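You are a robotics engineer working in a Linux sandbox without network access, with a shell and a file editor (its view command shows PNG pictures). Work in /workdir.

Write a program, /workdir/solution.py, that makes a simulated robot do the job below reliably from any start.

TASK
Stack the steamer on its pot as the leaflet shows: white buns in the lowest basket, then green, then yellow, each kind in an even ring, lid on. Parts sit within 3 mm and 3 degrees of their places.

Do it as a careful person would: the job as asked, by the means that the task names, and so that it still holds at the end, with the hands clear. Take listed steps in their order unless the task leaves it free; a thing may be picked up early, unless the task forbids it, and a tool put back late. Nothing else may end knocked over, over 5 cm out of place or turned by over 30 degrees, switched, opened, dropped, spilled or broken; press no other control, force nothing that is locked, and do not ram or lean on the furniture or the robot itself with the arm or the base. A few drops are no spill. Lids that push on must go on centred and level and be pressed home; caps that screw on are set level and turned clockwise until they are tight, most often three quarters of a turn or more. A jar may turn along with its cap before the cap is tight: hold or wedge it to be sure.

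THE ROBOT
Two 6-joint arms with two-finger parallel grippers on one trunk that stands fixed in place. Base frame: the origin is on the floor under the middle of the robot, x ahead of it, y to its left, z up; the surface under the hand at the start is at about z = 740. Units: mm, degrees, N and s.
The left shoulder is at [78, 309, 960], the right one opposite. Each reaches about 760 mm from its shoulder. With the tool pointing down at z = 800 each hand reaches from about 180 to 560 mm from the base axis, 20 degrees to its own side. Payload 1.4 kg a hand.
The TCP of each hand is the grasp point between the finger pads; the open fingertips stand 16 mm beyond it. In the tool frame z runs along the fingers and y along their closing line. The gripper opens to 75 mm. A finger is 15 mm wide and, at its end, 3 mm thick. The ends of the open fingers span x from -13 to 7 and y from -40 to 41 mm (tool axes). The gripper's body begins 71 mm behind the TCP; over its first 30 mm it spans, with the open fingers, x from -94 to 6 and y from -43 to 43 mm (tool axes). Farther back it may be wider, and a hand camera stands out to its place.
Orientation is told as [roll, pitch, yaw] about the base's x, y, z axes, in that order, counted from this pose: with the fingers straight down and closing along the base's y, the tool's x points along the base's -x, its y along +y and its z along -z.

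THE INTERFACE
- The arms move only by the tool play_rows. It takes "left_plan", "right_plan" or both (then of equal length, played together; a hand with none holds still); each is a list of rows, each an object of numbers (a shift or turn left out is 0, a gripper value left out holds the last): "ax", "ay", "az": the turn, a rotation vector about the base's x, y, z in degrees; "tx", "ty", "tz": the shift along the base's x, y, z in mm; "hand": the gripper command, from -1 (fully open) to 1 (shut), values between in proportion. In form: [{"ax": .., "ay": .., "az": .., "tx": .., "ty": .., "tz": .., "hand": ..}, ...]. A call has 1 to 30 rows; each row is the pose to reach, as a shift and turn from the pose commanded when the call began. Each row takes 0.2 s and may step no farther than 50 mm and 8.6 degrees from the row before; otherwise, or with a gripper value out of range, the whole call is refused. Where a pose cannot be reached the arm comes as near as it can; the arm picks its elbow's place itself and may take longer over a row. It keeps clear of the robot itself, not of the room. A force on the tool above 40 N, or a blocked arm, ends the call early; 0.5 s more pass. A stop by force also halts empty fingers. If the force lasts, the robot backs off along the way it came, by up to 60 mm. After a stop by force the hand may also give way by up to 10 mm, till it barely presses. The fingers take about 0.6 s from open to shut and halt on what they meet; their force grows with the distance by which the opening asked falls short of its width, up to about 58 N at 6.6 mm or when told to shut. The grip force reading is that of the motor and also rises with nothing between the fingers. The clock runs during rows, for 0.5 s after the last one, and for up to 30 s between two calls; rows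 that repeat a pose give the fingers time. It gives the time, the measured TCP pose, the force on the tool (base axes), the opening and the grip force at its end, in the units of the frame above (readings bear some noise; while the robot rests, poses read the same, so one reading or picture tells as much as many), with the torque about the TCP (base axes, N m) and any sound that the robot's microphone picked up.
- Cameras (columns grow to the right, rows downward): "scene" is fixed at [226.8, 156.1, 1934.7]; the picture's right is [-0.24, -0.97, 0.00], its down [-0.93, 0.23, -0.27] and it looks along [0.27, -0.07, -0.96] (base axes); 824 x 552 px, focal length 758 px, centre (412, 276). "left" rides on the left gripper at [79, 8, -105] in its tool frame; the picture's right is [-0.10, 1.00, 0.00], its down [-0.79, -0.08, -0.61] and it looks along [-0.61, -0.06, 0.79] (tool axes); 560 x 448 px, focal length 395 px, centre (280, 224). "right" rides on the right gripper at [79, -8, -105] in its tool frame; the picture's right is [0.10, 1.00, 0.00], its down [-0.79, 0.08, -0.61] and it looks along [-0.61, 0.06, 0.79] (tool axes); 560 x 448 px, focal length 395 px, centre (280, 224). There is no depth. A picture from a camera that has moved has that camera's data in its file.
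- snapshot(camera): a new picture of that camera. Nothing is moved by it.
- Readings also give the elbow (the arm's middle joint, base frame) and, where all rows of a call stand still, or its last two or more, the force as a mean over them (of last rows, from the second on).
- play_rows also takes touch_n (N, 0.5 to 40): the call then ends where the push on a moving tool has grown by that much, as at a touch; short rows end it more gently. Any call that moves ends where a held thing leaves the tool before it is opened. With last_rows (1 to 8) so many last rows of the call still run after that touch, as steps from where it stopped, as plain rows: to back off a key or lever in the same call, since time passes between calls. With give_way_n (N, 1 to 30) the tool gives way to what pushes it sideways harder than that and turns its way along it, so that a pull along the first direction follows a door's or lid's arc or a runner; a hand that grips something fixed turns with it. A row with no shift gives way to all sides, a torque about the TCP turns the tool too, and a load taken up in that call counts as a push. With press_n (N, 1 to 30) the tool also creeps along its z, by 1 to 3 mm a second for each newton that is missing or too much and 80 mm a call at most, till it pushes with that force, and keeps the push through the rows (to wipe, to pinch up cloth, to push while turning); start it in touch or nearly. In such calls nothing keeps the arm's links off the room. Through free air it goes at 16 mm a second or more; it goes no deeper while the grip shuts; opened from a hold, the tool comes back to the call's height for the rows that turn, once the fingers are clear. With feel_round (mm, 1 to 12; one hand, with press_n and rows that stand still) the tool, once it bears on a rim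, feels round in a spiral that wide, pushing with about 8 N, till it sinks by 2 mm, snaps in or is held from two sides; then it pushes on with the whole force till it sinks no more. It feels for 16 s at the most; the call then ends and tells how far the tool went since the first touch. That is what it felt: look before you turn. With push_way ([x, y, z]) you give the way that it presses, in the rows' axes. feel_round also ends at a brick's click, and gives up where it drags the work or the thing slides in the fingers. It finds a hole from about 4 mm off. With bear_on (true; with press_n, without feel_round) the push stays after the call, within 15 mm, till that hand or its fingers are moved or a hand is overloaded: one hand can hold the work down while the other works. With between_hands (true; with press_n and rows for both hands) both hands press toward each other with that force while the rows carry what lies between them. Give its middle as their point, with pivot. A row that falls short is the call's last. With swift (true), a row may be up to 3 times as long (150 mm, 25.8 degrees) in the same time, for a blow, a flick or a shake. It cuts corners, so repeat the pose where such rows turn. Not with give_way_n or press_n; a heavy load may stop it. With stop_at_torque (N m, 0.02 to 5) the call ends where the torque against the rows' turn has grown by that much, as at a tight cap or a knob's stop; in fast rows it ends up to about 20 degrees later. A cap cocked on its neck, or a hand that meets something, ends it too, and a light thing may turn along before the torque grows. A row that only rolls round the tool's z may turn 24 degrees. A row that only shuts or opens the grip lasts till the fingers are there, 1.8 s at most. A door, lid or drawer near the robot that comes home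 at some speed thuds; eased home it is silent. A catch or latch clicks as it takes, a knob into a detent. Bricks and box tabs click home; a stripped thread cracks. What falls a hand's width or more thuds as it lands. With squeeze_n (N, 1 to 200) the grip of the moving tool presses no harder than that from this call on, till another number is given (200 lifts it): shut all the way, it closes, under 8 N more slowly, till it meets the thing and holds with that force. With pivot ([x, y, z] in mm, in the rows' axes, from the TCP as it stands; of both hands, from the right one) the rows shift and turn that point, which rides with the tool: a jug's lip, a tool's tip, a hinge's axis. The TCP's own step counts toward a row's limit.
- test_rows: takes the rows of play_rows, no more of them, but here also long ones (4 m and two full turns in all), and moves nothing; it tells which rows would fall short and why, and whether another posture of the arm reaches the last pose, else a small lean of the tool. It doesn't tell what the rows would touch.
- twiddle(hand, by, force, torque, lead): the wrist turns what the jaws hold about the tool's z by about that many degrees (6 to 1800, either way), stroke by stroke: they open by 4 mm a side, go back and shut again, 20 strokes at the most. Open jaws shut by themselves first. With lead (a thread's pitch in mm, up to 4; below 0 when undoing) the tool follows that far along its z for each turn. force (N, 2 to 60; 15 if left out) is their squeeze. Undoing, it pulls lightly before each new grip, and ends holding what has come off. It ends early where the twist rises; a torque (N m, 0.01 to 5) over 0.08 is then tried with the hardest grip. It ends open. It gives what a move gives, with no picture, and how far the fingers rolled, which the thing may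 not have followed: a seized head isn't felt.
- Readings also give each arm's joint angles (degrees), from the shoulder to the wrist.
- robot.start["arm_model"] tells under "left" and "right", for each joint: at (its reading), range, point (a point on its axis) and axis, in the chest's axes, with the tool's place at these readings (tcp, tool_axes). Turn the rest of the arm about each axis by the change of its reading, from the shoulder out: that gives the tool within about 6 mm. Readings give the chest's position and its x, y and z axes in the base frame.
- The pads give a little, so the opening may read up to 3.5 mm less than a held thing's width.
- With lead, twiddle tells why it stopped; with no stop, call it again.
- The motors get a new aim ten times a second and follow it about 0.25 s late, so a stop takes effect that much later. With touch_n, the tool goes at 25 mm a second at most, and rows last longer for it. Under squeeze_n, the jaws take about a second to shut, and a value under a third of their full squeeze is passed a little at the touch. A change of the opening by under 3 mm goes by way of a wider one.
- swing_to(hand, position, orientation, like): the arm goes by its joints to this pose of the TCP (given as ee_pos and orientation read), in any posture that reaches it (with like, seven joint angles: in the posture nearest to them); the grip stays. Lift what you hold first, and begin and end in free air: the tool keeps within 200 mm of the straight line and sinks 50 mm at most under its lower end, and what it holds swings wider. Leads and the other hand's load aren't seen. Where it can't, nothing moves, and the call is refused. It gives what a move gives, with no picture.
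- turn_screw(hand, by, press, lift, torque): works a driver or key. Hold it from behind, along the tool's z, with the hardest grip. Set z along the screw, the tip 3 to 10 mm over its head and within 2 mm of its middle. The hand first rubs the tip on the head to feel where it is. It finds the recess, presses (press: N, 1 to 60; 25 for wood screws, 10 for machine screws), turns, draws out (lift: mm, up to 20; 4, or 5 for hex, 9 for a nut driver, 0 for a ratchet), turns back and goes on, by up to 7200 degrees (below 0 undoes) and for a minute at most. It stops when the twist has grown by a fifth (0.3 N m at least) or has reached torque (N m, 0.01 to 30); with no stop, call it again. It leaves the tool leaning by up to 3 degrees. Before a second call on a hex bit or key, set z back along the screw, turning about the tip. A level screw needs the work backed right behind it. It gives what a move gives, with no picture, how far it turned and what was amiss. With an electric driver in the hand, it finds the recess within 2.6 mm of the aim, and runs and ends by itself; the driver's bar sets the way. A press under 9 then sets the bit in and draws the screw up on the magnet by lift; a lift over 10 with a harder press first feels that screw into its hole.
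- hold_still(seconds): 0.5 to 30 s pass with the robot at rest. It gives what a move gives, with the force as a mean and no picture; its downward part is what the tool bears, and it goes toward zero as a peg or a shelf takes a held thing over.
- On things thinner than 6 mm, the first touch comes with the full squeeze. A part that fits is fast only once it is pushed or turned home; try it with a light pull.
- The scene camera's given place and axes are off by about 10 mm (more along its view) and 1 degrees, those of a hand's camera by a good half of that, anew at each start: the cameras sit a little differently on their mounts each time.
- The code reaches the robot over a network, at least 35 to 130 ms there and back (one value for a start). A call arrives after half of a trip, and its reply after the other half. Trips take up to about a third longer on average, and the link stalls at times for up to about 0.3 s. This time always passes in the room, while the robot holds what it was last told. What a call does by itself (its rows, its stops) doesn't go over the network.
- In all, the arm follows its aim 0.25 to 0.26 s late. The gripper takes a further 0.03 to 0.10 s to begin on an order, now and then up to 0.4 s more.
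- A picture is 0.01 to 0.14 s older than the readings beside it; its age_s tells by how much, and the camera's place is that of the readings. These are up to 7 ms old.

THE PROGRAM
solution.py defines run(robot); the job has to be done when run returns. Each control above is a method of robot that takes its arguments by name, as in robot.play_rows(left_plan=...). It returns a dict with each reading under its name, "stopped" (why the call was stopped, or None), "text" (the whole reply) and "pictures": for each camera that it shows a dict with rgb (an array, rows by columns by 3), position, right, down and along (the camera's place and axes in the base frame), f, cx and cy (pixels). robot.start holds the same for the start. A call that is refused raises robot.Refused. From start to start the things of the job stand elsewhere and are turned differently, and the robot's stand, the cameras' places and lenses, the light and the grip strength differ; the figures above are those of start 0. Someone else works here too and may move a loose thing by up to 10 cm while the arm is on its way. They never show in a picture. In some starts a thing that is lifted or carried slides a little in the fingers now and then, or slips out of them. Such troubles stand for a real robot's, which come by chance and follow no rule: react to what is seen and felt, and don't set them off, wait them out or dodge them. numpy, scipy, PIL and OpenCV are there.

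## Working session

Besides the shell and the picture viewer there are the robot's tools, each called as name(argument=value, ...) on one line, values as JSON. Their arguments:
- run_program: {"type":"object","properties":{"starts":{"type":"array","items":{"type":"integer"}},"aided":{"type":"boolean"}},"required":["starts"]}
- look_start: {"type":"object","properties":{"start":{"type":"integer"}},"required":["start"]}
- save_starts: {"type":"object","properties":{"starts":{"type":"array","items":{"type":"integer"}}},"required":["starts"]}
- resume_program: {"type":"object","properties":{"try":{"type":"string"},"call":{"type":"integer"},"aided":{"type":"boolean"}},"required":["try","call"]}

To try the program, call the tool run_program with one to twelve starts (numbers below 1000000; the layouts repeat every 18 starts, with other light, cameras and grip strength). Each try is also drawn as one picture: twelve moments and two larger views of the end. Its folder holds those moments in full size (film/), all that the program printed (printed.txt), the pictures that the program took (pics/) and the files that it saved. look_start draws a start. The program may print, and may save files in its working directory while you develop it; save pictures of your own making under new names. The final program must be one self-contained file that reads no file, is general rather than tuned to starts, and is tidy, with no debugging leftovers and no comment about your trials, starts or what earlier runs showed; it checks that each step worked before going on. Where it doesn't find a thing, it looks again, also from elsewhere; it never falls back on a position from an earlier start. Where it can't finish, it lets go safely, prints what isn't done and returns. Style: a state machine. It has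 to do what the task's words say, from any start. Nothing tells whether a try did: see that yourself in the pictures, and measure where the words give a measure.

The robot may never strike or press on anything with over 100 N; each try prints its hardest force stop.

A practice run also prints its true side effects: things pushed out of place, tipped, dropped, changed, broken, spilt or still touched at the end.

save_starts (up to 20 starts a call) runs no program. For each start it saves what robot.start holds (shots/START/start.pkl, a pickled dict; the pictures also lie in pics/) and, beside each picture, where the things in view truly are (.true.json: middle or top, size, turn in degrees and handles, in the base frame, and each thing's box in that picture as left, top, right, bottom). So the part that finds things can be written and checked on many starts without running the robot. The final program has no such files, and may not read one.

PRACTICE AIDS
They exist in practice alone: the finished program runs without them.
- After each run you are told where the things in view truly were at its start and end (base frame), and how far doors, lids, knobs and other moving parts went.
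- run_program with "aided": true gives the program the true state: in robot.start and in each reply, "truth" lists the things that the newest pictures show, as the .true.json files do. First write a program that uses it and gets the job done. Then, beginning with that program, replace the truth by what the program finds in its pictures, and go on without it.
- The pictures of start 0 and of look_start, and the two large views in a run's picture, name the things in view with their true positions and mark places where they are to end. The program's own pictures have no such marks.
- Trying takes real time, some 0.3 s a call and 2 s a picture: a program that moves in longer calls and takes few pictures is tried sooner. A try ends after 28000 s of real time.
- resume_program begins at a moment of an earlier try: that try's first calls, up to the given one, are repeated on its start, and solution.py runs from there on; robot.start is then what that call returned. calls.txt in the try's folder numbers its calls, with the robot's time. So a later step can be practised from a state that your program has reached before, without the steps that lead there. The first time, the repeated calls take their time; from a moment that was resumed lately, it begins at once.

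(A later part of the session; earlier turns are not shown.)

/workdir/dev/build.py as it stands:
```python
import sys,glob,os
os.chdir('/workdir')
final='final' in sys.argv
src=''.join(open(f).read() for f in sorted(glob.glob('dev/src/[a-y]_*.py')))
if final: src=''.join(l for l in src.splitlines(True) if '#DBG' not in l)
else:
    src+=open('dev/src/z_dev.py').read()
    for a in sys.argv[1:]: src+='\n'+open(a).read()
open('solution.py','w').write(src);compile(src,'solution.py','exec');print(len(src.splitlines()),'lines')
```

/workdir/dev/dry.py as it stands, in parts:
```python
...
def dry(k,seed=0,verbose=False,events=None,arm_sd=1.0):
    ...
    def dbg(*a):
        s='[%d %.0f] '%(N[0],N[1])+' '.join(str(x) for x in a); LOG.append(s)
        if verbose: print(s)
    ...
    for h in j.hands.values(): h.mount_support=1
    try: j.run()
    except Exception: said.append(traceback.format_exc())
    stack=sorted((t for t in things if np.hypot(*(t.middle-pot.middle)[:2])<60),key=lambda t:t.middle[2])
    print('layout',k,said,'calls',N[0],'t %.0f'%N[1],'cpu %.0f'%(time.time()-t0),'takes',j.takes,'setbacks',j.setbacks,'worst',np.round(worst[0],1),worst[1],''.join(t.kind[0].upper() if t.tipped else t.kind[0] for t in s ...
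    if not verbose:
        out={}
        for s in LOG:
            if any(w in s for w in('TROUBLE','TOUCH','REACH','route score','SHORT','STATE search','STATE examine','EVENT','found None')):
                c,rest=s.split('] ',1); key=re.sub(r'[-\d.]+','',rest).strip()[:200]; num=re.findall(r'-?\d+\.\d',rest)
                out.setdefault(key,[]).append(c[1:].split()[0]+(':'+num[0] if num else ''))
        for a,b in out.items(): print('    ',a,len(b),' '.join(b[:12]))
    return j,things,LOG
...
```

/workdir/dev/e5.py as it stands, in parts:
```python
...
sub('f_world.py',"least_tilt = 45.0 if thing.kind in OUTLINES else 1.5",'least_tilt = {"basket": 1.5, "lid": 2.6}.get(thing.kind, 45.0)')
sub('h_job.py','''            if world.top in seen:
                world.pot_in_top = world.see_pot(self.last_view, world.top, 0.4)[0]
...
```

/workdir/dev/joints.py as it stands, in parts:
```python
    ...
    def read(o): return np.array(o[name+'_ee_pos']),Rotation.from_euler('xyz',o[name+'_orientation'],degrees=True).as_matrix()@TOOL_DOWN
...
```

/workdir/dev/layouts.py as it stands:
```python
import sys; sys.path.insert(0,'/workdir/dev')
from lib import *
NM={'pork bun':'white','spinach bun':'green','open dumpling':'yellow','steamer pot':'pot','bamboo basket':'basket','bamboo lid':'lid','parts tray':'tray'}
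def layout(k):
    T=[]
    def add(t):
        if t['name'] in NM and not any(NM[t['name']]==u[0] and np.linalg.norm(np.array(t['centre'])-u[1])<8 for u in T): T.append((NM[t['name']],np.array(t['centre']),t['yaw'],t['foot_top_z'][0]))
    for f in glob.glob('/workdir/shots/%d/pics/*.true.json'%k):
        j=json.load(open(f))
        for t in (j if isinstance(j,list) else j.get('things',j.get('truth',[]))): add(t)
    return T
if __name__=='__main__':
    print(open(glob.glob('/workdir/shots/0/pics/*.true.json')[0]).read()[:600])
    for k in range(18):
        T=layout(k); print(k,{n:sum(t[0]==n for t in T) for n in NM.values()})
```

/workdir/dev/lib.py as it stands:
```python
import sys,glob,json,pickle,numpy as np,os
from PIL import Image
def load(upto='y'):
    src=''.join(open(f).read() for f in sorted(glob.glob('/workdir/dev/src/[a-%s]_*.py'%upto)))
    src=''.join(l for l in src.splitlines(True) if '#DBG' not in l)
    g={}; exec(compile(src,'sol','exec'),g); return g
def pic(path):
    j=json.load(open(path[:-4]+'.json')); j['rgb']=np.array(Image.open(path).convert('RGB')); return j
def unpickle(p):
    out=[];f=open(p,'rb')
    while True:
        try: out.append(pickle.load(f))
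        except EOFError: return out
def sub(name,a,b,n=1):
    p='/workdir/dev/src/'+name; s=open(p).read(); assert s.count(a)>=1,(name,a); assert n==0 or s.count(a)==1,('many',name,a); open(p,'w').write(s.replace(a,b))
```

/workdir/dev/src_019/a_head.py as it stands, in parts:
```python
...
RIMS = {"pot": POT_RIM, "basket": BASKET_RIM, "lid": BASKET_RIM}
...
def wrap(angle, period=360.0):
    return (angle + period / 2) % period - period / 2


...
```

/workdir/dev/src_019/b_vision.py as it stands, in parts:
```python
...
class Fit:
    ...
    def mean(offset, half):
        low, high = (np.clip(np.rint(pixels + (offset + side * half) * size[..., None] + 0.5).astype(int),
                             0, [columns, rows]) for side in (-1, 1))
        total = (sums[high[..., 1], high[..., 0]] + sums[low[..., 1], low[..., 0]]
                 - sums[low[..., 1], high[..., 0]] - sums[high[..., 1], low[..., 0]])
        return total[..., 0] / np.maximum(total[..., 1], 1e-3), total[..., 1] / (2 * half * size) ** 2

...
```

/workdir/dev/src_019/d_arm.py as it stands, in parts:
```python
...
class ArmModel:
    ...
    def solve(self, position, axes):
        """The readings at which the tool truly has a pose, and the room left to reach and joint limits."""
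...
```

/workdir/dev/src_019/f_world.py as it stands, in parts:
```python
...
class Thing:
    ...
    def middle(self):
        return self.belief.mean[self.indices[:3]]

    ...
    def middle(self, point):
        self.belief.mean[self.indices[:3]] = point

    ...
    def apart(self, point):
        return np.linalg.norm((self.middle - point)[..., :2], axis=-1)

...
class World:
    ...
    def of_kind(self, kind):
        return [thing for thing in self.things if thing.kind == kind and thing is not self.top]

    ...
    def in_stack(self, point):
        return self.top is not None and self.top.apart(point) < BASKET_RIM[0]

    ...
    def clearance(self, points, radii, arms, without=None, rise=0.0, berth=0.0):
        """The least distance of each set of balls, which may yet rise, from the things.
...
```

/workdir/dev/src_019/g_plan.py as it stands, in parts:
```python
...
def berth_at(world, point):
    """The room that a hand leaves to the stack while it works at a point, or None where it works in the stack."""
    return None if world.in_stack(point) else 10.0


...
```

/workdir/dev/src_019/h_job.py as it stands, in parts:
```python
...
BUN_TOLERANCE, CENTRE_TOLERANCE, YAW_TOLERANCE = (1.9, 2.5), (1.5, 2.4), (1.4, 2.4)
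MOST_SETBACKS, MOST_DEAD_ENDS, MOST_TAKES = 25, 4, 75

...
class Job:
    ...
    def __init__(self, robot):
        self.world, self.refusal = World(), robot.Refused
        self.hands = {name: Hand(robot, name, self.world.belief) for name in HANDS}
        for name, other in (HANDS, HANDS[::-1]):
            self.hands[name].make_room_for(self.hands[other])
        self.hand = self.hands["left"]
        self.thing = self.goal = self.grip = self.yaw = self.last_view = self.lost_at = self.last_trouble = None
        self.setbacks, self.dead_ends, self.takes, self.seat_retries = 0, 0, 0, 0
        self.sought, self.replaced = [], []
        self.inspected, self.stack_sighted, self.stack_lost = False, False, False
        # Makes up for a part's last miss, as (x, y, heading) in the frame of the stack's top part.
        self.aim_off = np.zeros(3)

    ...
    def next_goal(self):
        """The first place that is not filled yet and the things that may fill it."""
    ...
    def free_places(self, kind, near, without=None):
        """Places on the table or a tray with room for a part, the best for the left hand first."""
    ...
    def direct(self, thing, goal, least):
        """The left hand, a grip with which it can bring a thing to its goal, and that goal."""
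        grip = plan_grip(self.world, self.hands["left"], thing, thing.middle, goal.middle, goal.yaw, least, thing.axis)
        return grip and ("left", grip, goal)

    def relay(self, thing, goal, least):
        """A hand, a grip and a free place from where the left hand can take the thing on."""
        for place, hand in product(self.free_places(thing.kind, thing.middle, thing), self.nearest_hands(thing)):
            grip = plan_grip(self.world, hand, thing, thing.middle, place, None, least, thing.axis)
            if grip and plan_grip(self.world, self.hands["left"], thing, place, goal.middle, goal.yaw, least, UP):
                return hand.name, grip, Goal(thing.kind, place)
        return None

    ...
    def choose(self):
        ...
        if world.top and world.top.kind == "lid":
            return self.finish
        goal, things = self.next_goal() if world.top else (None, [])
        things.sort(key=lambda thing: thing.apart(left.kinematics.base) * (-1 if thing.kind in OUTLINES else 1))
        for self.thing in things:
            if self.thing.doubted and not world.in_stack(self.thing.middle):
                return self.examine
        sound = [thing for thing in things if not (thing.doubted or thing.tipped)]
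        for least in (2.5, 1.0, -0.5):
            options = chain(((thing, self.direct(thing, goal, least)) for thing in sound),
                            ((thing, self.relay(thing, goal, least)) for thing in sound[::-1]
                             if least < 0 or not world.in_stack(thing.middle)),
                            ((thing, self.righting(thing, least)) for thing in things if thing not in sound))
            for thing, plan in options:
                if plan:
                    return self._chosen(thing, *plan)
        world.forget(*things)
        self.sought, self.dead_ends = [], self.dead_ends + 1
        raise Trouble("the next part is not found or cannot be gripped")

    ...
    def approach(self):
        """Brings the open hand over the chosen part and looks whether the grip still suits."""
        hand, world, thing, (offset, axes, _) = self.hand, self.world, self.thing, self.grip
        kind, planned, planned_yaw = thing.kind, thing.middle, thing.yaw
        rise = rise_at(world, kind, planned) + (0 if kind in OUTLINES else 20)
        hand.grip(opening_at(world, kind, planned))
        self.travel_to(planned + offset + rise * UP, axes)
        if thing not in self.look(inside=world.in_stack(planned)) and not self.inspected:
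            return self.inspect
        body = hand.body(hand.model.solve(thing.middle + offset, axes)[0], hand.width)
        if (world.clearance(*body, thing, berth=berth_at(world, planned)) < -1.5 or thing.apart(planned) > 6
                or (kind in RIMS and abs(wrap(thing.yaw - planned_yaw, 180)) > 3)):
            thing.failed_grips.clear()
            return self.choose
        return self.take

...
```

```bash
cd /workdir/dev; sed -n 1,60p dry.py | cut -c1-240; timeout 500 python3 dry.py 7 3 v > /tmp/d7.txt 2>&1; grep -n "CHOSEN\|TROUBLE\|thing yellow\|errors" /tmp/d7.txt | cut -c1-220 | tail -22
```

```text
"""python3 dev/dry.py layout [seed] [v] : whole job with a fake robot and oracle sight"""
import sys; sys.path.insert(0,'/workdir/dev')
from lib import *
from layouts import layout
import time, traceback, re
def make(verbose):
    src=''.join(open(f).read() for f in sorted(glob.glob('/workdir/dev/src/[a-y]_*.py')))
    g={}; exec(compile(src,'sol','exec'),g); return g
def dry(k,seed=0,verbose=False,events=None,arm_sd=1.0):
    G=make(verbose); globals().update({a:b for a,b in G.items() if a[0]!='_'})
    rng=np.random.default_rng(seed*100+k); LOG=[]; N=[0,0.0]
    def dbg(*a):
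        s='[%d %.0f] '%(N[0],N[1])+' '.join(str(x) for x in a); LOG.append(s)
        if verbose: print(s)
    def tool_text(axes):
        z,y,x=Rotation.from_matrix(axes@TOOL_DOWN).as_euler('ZYX',degrees=True); return '(%.0f %.0f %.0f)'%(z,-y,x)
    no=lambda *a,**k:None
    G.update(dbg=dbg,tool_text=tool_text,dbg_view=no,dbg_seen=lambda j,v,s:dbg(' look',j.hand.name,j.hand.pose[0].round(),''.join(t.kind[0] for t in s)),dbg_pose=no,dbg_world=no,dbg_hook=no,dbg_after=no,dbg_robot=lambda r:r)
    class T:
        def __init__(s,kind,m,yaw): s.kind,s.middle,s.R=kind,np.array(m,float),about(2,yaw); s.held=None
        yaw=property(lambda s:bearing(s.R[:,0])); axis=property(lambda s:s.R[:,2]); tipped=property(lambda s:s.R[2,2]<0.9)
    L=layout(k); things=[T(n,np.r_[c[:2],z+MIDDLES[n]],y+90) for n,c,y,z in L if n!='tray']
    B=np.array([t.middle for t in things if t.kind=='basket']); first=B.min(0)
    if not any(t.kind=='lid' for t in things): things.append(T('lid',np.r_[first[:2]+166,744+24],rng.uniform(-5,5)))
    trayB=np.r_[first[:2]+64,746]; on=np.array([t.middle for t in things if t.kind in OUTLINES and t.middle[2]>755])
    trayA=trayB+[5,-524,0]
    trays=[(trayA,np.eye(3)),(trayB,np.eye(3))]
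    def floor(p): return 744. if min(World.beyond_tray(p,t) for t in trays)<0 else 740.
    for t in things:
        if t.kind in OUTLINES: t.middle[2]=floor(t.middle)+13
    for kind,n,_ in LAYERS:
        while sum(t.kind==kind for t in things)<n:
            p=trayA+np.r_[rng.uniform(-230,230,2),0]
            if p[0]>200 and abs(World.beyond_tray(p,trays[0]))>28 and all(np.hypot(*(t.middle-p)[:2])>(58 if t.kind in OUTLINES else 140) for t in things): things.append(T(kind,np.r_[p[:2],floor(p)+13],0))
    pot=[t for t in things if t.kind=='pot'][0]
    start=pickle.load(open('/workdir/shots/%d/start.pkl'%k,'rb'))
    class Refused(Exception): pass
    class Arm: pass
    arms={}; worst=[99,None]
    for n in HANDS:
        a=arms[n]=Arm(); a.kin=Kinematics(start['arm_model'][n],np.array(start['chest position']))
        a.read=(np.array(start[n+'_ee_pos']),Rotation.from_euler('xyz',start[n+'_orientation'],degrees=True).as_matrix()@TOOL_DOWN); a.width=75.
        b=Belief(); a.model=ArmModel(a.kin,b,a.kin.angles(*a.read)[0]); b.mean=b.mean+arm_sd*0.6*np.linalg.cholesky(b.cov+1e-9*np.eye(24))@rng.normal(size=24)
        v=View(start['pictures'][n]); a.given=((v.position-a.read[0])@a.read[1],a.read[1].T@v.axes); a.held=None
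    def true(n): a=arms[n]; return a.model.tool(a.kin.angles(*a.read)[0])
    def under(t):
        z=floor(t.middle)
        for o in things:
            if o is not t and not o.held and o.kind in('pot','basket') and np.hypot(*(o.middle-t.middle)[:2])<60 and o.middle[2]<t.middle[2]+(40 if t.kind in OUTLINES else 0):
                z=max(z,o.middle[2]-(BASKET_DEPTH if t.kind in OUTLINES else FOOT))
        return z
    def drop(t):
        if t.axis[2]>0.62 or t.kind not in OUTLINES: t.R=about(2,t.yaw)
        t.held=None; t.middle[2]=under(t)+height_of_middle(t.kind,t.axis)
    job=[None]; grey=np.full((448,560,3),150,np.uint8)
    class Robot:
        def __init__(s): s.start=start; s.Refused=Refused
        def reply(s):
            o=dict(stopped=None,text='')
            for n,a in arms.items():
113:[109 196] CHOSEN left white [ 563.2 -167.   756.9] tool (-42 53 0) goal [570.  207.6 832.1] None
137:[129 231] CHOSEN left white [640.6  21.7 756.9] tool (-12 45 0) goal [570.2 135.  832.1] None
160:[149 268] CHOSEN right white [ 572.4 -275.3  752.9] tool (0 15 0) goal [420.  16. 757.] None
180:[166 301] CHOSEN left white [419.5  15.6 757. ] tool (-42 35 0) goal [596.4 171.5 832.1] None
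203:[185 332] CHOSEN left basket [473.3 542.4 797.9] tool (36 20 0) goal [558.3 171.4 909.2] 0.2582375636228541
233:[210 372] CHOSEN left green [ 406.6 -104.9  756.9] tool (-18 15 0) goal [527.7 194.  879.2] None
256:[230 413] CHOSEN right green [ 367.3 -256.   753.2] tool (36 10 0) goal [420.  16. 757.] None
276:[247 443] CHOSEN left green [419.5  15.6 757. ] tool (-42 15 0) goal [527.5 149.1 879.2] None
299:[266 477] CHOSEN left green [ 446.5 -291.2  753. ] tool (-48 55 0) goal [570.  208.  879.1] None
323:[287 519] CHOSEN right green [ 633.3 -163.   757.1] tool (12 35 0) goal [420.  16. 757.] None
343:[304 551] CHOSEN left green [419.5  15.6 757. ] tool (-42 40 0) goal [570.3 135.4 879.1] None
366:[324 588] CHOSEN right green [ 696.2 -166.   752.8] tool (6 48 0) goal [420.  16. 757.] None
387:[342 621] CHOSEN left green [419.5  15.7 757. ] tool (-42 35 0) goal [596.6 171.8 879.1] None
410:[361 654] CHOSEN left basket [634.4 371.2 798. ] tool (42 25 0) goal [558.7 171.8 956.1] 0.09917441226712148
440:[386 696] CHOSEN left yellow [341.9 -61.9 752.9] tool (-24 20 -0) goal [523.5 171.3 926.1] None
463:[405 732] CHOSEN left yellow [651.7 -38.6 757.2] tool (-6 55 -0) goal [558.2 206.4 925.9] None
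487:[425 768] CHOSEN left yellow [342.8  73.5 752.8] tool (30 48 0) goal [558.4 136.8 926. ] None
511:[446 806] TROUBLE the next part is not found or cannot be gripped 
521:[454 828] TROUBLE the next part is not found or cannot be gripped 
554:[538 1013] TROUBLE the next part is not found or cannot be gripped 
587:[622 1198] TROUBLE the next part is not found or cannot be gripped 
620:[706 1383] TROUBLE the next part is not found or cannot be gripped 
```

```bash
cd /workdir/dev; sed -n 505,530p /tmp/d7.txt | cut -c1-200; python3 - <<'EOF'
from layouts import layout
for x in layout(7): print(x)
EOF
```

```text
[442 797]   slide [-1.4  0.2 11.9] [ 0.  0. -0.] err [-0.  0. -0.] lag [0. 0. 0.]
[443 798]   slide [-4.7  0.8 40.4] [ 0.  0. -0.] err [-0.  0. -0.] lag [0. 0. 0.]
[443 798] STATE check_buns
[446 806]  look left [ 534.  175. 1018.] byyyy
[446 806] CHECK yellow [[-0.1, -0.1, 0.0], [-0.2, 0.5, -0.1], [-0.3, 0.0, 0.1]]
[446 806] STATE choose
[446 806] TROUBLE the next part is not found or cannot be gripped 
[446 806] STATE recover
[447 808]   slide [-1.8  0.7 14.4] [0.  0.1 0. ] err [-0.  0. -0.] lag [0. 0. 0.]
[447 808] STATE choose
[447 808] STATE search
[450 813]  look left [ 525.  179. 1060.] byyyy
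[450 813] STATE choose
[450 813] STATE examine
[454 828]  look right [ 609. -111.  889.] y
[454 828] STATE choose
[454 828] TROUBLE the next part is not found or cannot be gripped 
[454 828] STATE recover
[455 829]   slide [-0.7 -0.2 14.9] [-0.  0.  0.] err [-0. -0. -0.] lag [ 0. -0.  0.]
[455 829] STATE choose
[455 829] STATE search
[459 841]  look left [ 530.  183. 1061.] blyyy
[462 846]  look left [ 488.  220. 1007.] bl
[465 850]  look left [ 488.  140. 1007.] b
[469 860]  look left [585. 292. 953.] 
[472 867]  look left [439. 123. 957.] 
('pot', array([553., 183., 777.]), -88.0, 740.0)
('basket', array([457., 385., 771.]), -90.0, 744.0)
('white', array([390., 191., 754.]), -165.0, 740.0)
('white', array([ 581., -263.,  754.]), -159.0, 740.0)
('white', array([ 569., -155.,  758.]), -161.0, 744.0)
('white', array([ 488., -118.,  758.]), -89.0, 744.0)
('white', array([640.,  36., 758.]), -81.0, 744.0)
('basket', array([457., 551., 771.]), -65.0, 744.0)
('green', array([410., -98., 758.]), 133.0, 744.0)
('green', array([ 376., -250.,  754.]), -143.0, 740.0)
('green', array([ 455., -283.,  754.]), 147.0, 740.0)
('green', array([ 701., -150.,  754.]), 177.0, 740.0)
('green', array([ 638., -149.,  758.]), -147.0, 744.0)
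('basket', array([623., 385., 771.]), -40.0, 744.0)
('yellow', array([653., -24., 759.]), -121.0, 744.0)
('yellow', array([344., -57., 755.]), 164.0, 740.0)
```

```bash
cd /workdir/dev; grep -n "__main__" -A12 dry.py | cut -c1-200; cat > t93.py <<'EOF'
import dry, numpy as np
src=open('dry.py').read()
make0=dry.make
class Stop(BaseException): pass
def make(v):
    G=make0(v); rec=G['Job'].recover; ch=G['Job'].choose
    def choose(job):
        w=job.world
        if w.layers==3 and sum(w.in_stack(t.middle) for t in w.of_kind('yellow'))==3:
            goal,things=job.next_goal(); print(goal.middle,[t.middle.round(1) for t in things], w.trays)
            t=things[0]
            for h in job.hands.values():
                print(h.name, np.round(w.belief.mean[h.model.indices],1))
                for least in (2.5,1,-0.5):
                    off,ax,awk=G['grips']('yellow',0,least)
                    m,c=G['rate'](w,h,'yellow',t.middle,t.middle+off,ax,(48,31),t)
                    a,e=h.model.solve(t.middle+off,ax); i=np.unravel_index(np.argmax(c),c.shape)
                    print(least,c.max().round(1),a[i].round(),e[i].round(1),'best ease',e.max().round(1),'bend',a[...,2].max().round(1))
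                    print('  direct',job.direct(t,goal,least) is not None,'relay',job.relay(t,goal,least) is not None,len(job.free_places('yellow',t.middle,t)))
            raise Stop
        return ch(job)
    choose.__name__='choose'; G['Job'].choose=choose; return G
dry.make=make
try: dry.dry(7,3)
except Stop: pass
EOF
timeout 500 python3 t93.py 2>&1 | cut -c1-300 | tail -30
```

```text
177:if __name__=='__main__':
178-    ks=range(18) if sys.argv[1]=='all' else [int(x) for x in sys.argv[1].split(',')]
179-    for k in ks: dry(k,int(sys.argv[2]) if len(sys.argv)>2 else 0,'v' in sys.argv,0.1 if 'e' in sys.argv else None)
[593.1932157  171.76592354 925.97065117] [array([727.2, -64.4, 753. ])] [(array([526., -75., 746.]), array([[1., 0., 0.],
       [0., 1., 0.],
       [0., 0., 1.]])), (array([521., 449., 746.]), array([[1., 0., 0.],
       [0., 1., 0.],
       [0., 0., 1.]]))]
left [ 0.1  3.2  0.1 -1.3  1.7  0.8  0.   0.   0.  -0.   0.   0.   0.1  0.4
  1.4  0.4  0.1  0.1  7.  -3.3  9.9 -0.4 -0.3  0.1]
2.5 -99.0 [-24.  87.  -2. 123.  13. -21.] -379.9 best ease -25.6 bend -1.3
  direct False relay False 14
1 -99.0 [-24.  87.  -2. 123.  13. -21.] -379.9 best ease -22.3 bend -1.3
  direct False relay False 14
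-0.5 -99.0 [-24.  87.  -2. 123.  13. -21.] -379.9 best ease -16.3 bend -1.3
  direct False relay False 14
right [ -1.2  -0.1  -0.7  -1.7   1.7  -0.7  -0.    0.   -0.    0.    0.   -0.
   0.1   0.3   1.4   0.6  -0.    0.4 -13.6  12.5  14.6   0.3  -0.1  -0.1]
2.5 -28.1 [ 17.  89.   7.  22. -14.  -7.] 1.1 best ease 10.2 bend 21.7
  direct False relay False 14
1 -11.4 [18. 87.  9. 23. -8. -3.] 2.1 best ease 13.5 bend 25.2
  direct False relay False 14
-0.5 -0.7 [18. 86. 10. 26. -8. -3.] 2.4 best ease 19.5 bend 30.5
  direct False relay False 14
```

```bash
cd /workdir/dev; python3 - <<'EOF'
from lib import sub
sub('h_job.py',"        for least in (2.5, 1.0, -0.5):\n","        for least in CLEARANCES:\n")
sub('h_job.py',"""                if plan:
                    return self._chosen""","""                if plan:
                    self.least_clearance = min(least - 1, -1.5)
                    return self._chosen""")
sub('h_job.py',"""        if (world.clearance(*body, thing, berth=berth_at(world, planned)) < -1.5 or thing.apart(planned) > 6
                or (kind in RIMS and abs(wrap(thing.yaw - planned_yaw, 180)) > 3)):""","""        if (world.clearance(*body, thing, berth=berth_at(world, planned)) < self.least_clearance
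                or thing.apart(planned) > 6 or (kind in RIMS and abs(wrap(thing.yaw - planned_yaw, 180)) > 3)):""")
sub('h_job.py',"MOST_SETBACKS, MOST_DEAD_ENDS","# The room asked for round the hand's generous hull, less and less till a grip is found.\nCLEARANCES = (2.5, 1.0, -0.5, -3.0)\nMOST_SETBACKS, MOST_DEAD_ENDS")
sub('h_job.py',"        self.sought, self.replaced = [], []\n","        self.sought, self.replaced, self.least_clearance = [], [], 0.0\n")
EOF
timeout 560 python3 dry.py 7,8 3 2>&1 | cut -c1-200 | tail -12
```

```text
layout 7 ['The steamer is stacked and filled.'] calls 512 t 929 cpu 84 takes 24 setbacks 0 worst -1.1 272 pwwwwwbgggggbyyyybl
layout 8 ['The steamer is stacked and filled.'] calls 427 t 721 cpu 159 takes 19 setbacks 0 worst -6.8 262 pwwwwwbgggggbyyyybl
     TOUCH 8 262:-6.8 264:-2.6 266:-2.6 268:-2.6 386:-3.6 387:-4.1 388:-4.1 389:-4.1
```

```bash
cd /workdir/dev; timeout 560 python3 dry.py 8 3 v > /tmp/d8.txt 2>&1; grep -n "TOUCH" -B7 /tmp/d8.txt | cut -c1-200 | head -60; sed -n 60,94p dry.py | cut -c1-260
```

```text
284-[256 430]   slide [-1.   0.1 41.2] [-0. -0.  0.] err [-0.  0. -0.] lag [0. 0. 0.]
285-[256 430] STATE check_buns
286-[259 434]  look left [388. 258. 986.] bblgggg
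287-[259 434] CHECK green [[-0.3, -0.5, 0.0], [-0.3, 0.5, 0.0], [-0.3, -0.0, 0.1], [-0.9, -0.8, -0.0]]
288-[259 434] STATE choose
289-[260 436] CHOSEN right green [214.9 103.  753.4] tool (108 53 7) goal [308. -48. 757.] None
290-[260 436] STATE approach
291:[262 444] TOUCH -6.8
292-[263 445]  look right [211.  92. 803.] gy
293-[263 445] STATE take
294:[264 446] TOUCH -2.6
295-[264 446]   slide [  7.3   8.3 -19.2] [ 0.6 -0.4 -0.2] err [-0. -0. -0.] lag [0. 0. 0.]
296-[265 447]   slide [  0.4   0.4 -11.9] [ 0. -0. -0.] err [-0. -0. -0.] lag [0. 0. 0.]
297:[266 448] TOUCH -2.6
298-[266 448]   slide [ 0.3  0.3 -7.9] [ 0. -0. -0.] err [-0. -0. -0.] lag [0. 0. 0.]
299-[267 449]   between [0.2 0.6 0.5] 1.0 1.0 True
300:[268 450] TOUCH -2.6
--
434-[381 641]  look left [ 384.  225. 1033.] byyyy
435-[381 641] CHECK yellow [[-0.2, -0.3, 0.1], [0.0, -0.1, 0.1], [-0.1, 0.4, -0.0]]
436-[381 641] STATE choose
437-[381 641] CHOSEN left yellow [241.  229.7 753.2] tool (78 30 0) goal [443.6 238.1 926.2] None
438-[381 641] STATE approach
439-[385 651]  look left [240. 227. 804.] ly
440-[385 651] STATE take
441:[386 653] TOUCH -3.6
442-[386 653]   slide [ -0.3   0.  -20.3] [ 0.   0.1 -0.1] err [-0.  0. -0.] lag [0. 0. 0.]
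443:[387 654] TOUCH -4.1
444-[387 654]   slide [ -0.2   0.1 -12.2] [ 0.  0. -0.] err [-0.  0. -0.] lag [0. 0. 0.]
445:[388 655] TOUCH -4.1
446-[388 655]   slide [-0.1  0.1 -8.1] [ 0.  0. -0.] err [-0.  0. -0.] lag [0. 0. 0.]
447:[389 656] TOUCH -4.1
            for n,a in arms.items():
                o[n+'_ee_pos']=a.read[0]; o[n+'_orientation']=Rotation.from_matrix(a.read[1]@TOOL_DOWN).as_euler('xyz',degrees=True); o[n+'_gripper_width']=a.width
            return o
        def snapshot(s,camera):
            N[0]+=1; N[1]+=1; a=arms[camera]; ax=a.read[1]@a.given[1]
            return dict(pictures={camera:dict(start['pictures'][camera],rgb=grey,position=a.read[0]+a.read[1]@a.given[0],right=ax[:,0],down=ax[:,1],along=ax[:,2])})
        def play_rows(s,left_plan=None,right_plan=None,**o):
            N[0]+=1; n='left' if left_plan else 'right'; a=arms[n]; rows=left_plan or right_plan; N[1]+=0.7+0.2*len(rows)
            p0,R0=a.read; last=(p0,R0); text=''
            assert 1<=len(rows)<=30
            P=[]
            for r in rows:
                p=p0+[r.get(c,0) for c in('tx','ty','tz')]; R=turn([r.get(c,0) for c in('ax','ay','az')])@R0
                if np.linalg.norm(p-last[0])>50 or np.linalg.norm(rotvec_of(R@last[1].T))>8.6: raise Refused('step too long %s %s'%(p-last[0],rotvec_of(R@last[1].T)))
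                last=(p,R); ang=a.kin.angles(p,R)[0]; P.append(ang)
                if (ang<a.kin.limits[:,0]-2.2).any() or (ang>a.kin.limits[:,1]+2.2).any(): text='out of reach'; dbg('REACH',ang.round())
            a.read=last; p,R=true(n)
            if job[0]:
                W=World(); W.trays=trays; W.things=[t for t in things if not t.held and not (t.kind=='lid' and np.linalg.norm(t.middle-p)<90)]
                h=job[0].hands[n]; m=h.model; h.model=a.model
                c=W.clearance(*h.body(np.array(P),a.width),berth=None).min() if a.width>38 or not (a.held and a.held.kind in OUTLINES) else 9; h.model=m
                if c<worst[0]: worst[:]=c,N[0]
                if c<-2.5: dbg('TOUCH',c.round(1))
            if a.held:
                a.held.middle,a.held.R=p+R@a.held.held[0],R@a.held.held[1]
                if events and len(rows)>8 and rng.random()<events:
                    t=a.held; a.held=None; a.width=0.; q=P[rng.integers(len(P))]; pp,RR=a.model.tool(q); t.middle=pp+RR@t.held[0]; t.held=None
                    for _ in range(200):
                        d=[np.hypot(*(o.middle-t.middle)[:2]) for o in things]
                        r=17 if t.kind in OUTLINES else 70
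                        if t.middle[0]>200 and all(o is t or (o.kind in OUTLINES and (x>r+17 or covered(o))) or (o.kind not in OUTLINES and (x>r+85 or (x<45 and r<20 and o.kind!='lid'))) for o,x in zip(things,d)): break
                        t.middle[:2]+=rng.normal(size=2)*15
                    if t.kind in OUTLINES and rng.random()<0.6: t.R=about(2,rng.uniform(0,360))@about(1,rng.choice(TIPPED_TILTS[t.kind]))
                    t.middle[2]=1000; drop(t); dbg('EVENT drop',t.kind,t.middle.round(),t.tipped)
            elif events and len(rows)>8 and N[0]>25 and rng.random()<events/3:
```

```bash
cd /workdir/dev; grep -h "CHOSEN" ../runs/017_start80/debug.txt | cut -c1-130; python3 - <<'EOF'
from lib import sub
sub('h_job.py',"                    self.least_clearance = min(least - 1, -1.5)\n","                    self.least_clearance = min(least - 1, -1.5)\n                    if least < 2: dbg('  TIER', least)  #DBG\n")
s=open('dry.py').read(); s=s.replace("('TROUBLE','TOUCH',","('TIER','TROUBLE','TOUCH',"); open('dry.py','w').write(s)
EOF
timeout 560 python3 dry.py 8 3 2>&1 | cut -c1-200 | tail
```

```text
[30 65 26] CHOSEN left basket [292.4 450.5 797.9] tool (-24 20 -0) goal [395.2 234.  862. ] 0.8234596846666634
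[59 108 37] CHOSEN left white [470.6 -87.9 757.5] tool (-150 -5 7) goal [365.  255.9 831.3] None
[83 146 42] CHOSEN left white [ 314.7 -185.5  752.9] tool (-96 15 7) goal [365.4 210.8 831.2] None
[113 191 46] CHOSEN left white [ 374.2 -149.7  757.1] tool (-102 40 7) goal [407.6 269.7 831.6] None
[140 235 51] CHOSEN left white [409.  271.1 831.8] tool (-90 -10 0) goal [407.3 268.9 831.7] None
[169 276 57] CHOSEN left white [318.8   2.4 757.9] tool (-48 35 0) goal [407.9 196.4 831.5] None
[195 316 64] CHOSEN left white [407.2 194.9 831.6] tool (-66 45 -7) goal [408.  196.9 831.6] None
[220 364 73] CHOSEN right white [180.3 -66.8 752.9] tool (0 -16 0) goal [404.  32. 757.] None
[246 409 79] CHOSEN left white [403.8  32.3 757. ] tool (-36 35 -0) goal [434.1 233.3 831.5] None
[265 441 84] CHOSEN left white [407.7 199.  831.6] tool (-78 40 -7) goal [408.2 197.  831.5] None
[287 476 89] CHOSEN left basket [285.  615.1 797.5] tool (30 20 0) goal [396.  233.6 908.4] 0.852795576144135
[319 530 102] CHOSEN left green [550.8  48.4 752.8] tool (-48 15 7) goal [364.6 255.6 877.9] None
[347 573 105] CHOSEN left green [344.6 -50.2 756.7] tool (-54 -0 0) goal [365.  210.6 878.2] None
[369 611 110] CHOSEN left green [327.9 109.8 756.9] tool (-84 -10 7) goal [407.  270.  878.3] None
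[390 645 116] CHOSEN left green [207.  167.1 752.8] tool (-30 -10 -0) goal [407.9 197.3 878.1] None
[410 712 158] CHOSEN right green [204.2  96.8 753.1] tool (156 53 0) goal [356. -16. 757.] None
[434 752 161] CHOSEN left green [355.7 -16.5 757. ] tool (-48 35 0) goal [433.8 234.  878.1] None
[454 784 165] CHOSEN left basket [456.2 456.5 797.1] tool (24 20 0) goal [395.9 233.4 955.2] 1.1130735309552477
[487 836 175] CHOSEN left basket [395.4 232.2 955.2] tool (0 20 0) goal [395.9 233.5 955.2] 1.1330978678127792
[527 899 193] CHOSEN left yellow [275.5 -73.3 757. ] tool (-60 10 -0) goal [361.2 233.4 924.8] None
[547 933 196] CHOSEN left yellow [557.3 -20.6 753.2] tool (0 48 0) goal [395.1 269.  924.9] None
[567 967 199] CHOSEN left yellow [229.1 222.3 753. ] tool (-78 -10 0) goal [396.6 199.5 925.2] None
[588 1004 207] CHOSEN left yellow [ 248.5 -146.7  756.1] tool (-90 53 0) goal [430.6 235.1 925.2] None
[621 1056 210] CHOSEN left yellow [397.9 200.7 925.3] tool (-84 30 0) goal [396.6 199.6 925.2] None
[644 1091 214] CHOSEN left yellow [395.8 270.4 925.3] tool (60 51 0) goal [395.1 269.  925. ] None
[666 1125 218] CHOSEN left lid [447.6 621.7 767.9] tool (93 -0 -15) goal [396.  233.9 971.9] 1.395748511777036
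[700 1176 225] CHOSEN left lid [396.5 234.2 972. ] tool (-88 -0 25) goal [395.9 233.9 971.9] 1.4286303317498676
[732 1221 233] CHOSEN left lid [395.3 232.6 972.5] tool (-89 -0 25) goal [395.9 233.8 971.9] 1.4219428721924745
[761 1259 242] CHOSEN left lid [396.1 232.8 972.5] tool (-89 -0 25) goal [395.9 233.8 971.9] 1.4344468038593672
layout 8 ['The steamer is stacked and filled.'] calls 427 t 721 cpu 155 takes 19 setbacks 0 worst -6.8 262 pwwwwwbgggggbyyyybl
     TIER 2 131:-0.5 259:1.0
     TOUCH 8 262:-6.8 264:-2.6 266:-2.6 268:-2.6 386:-3.6 387:-4.1 388:-4.1 389:-4.1
```

```bash
cd /workdir; python3 dev/build.py; rm -rf dev/src_019; cp -r dev/src dev/src_019
```

```text
2475 lines
```

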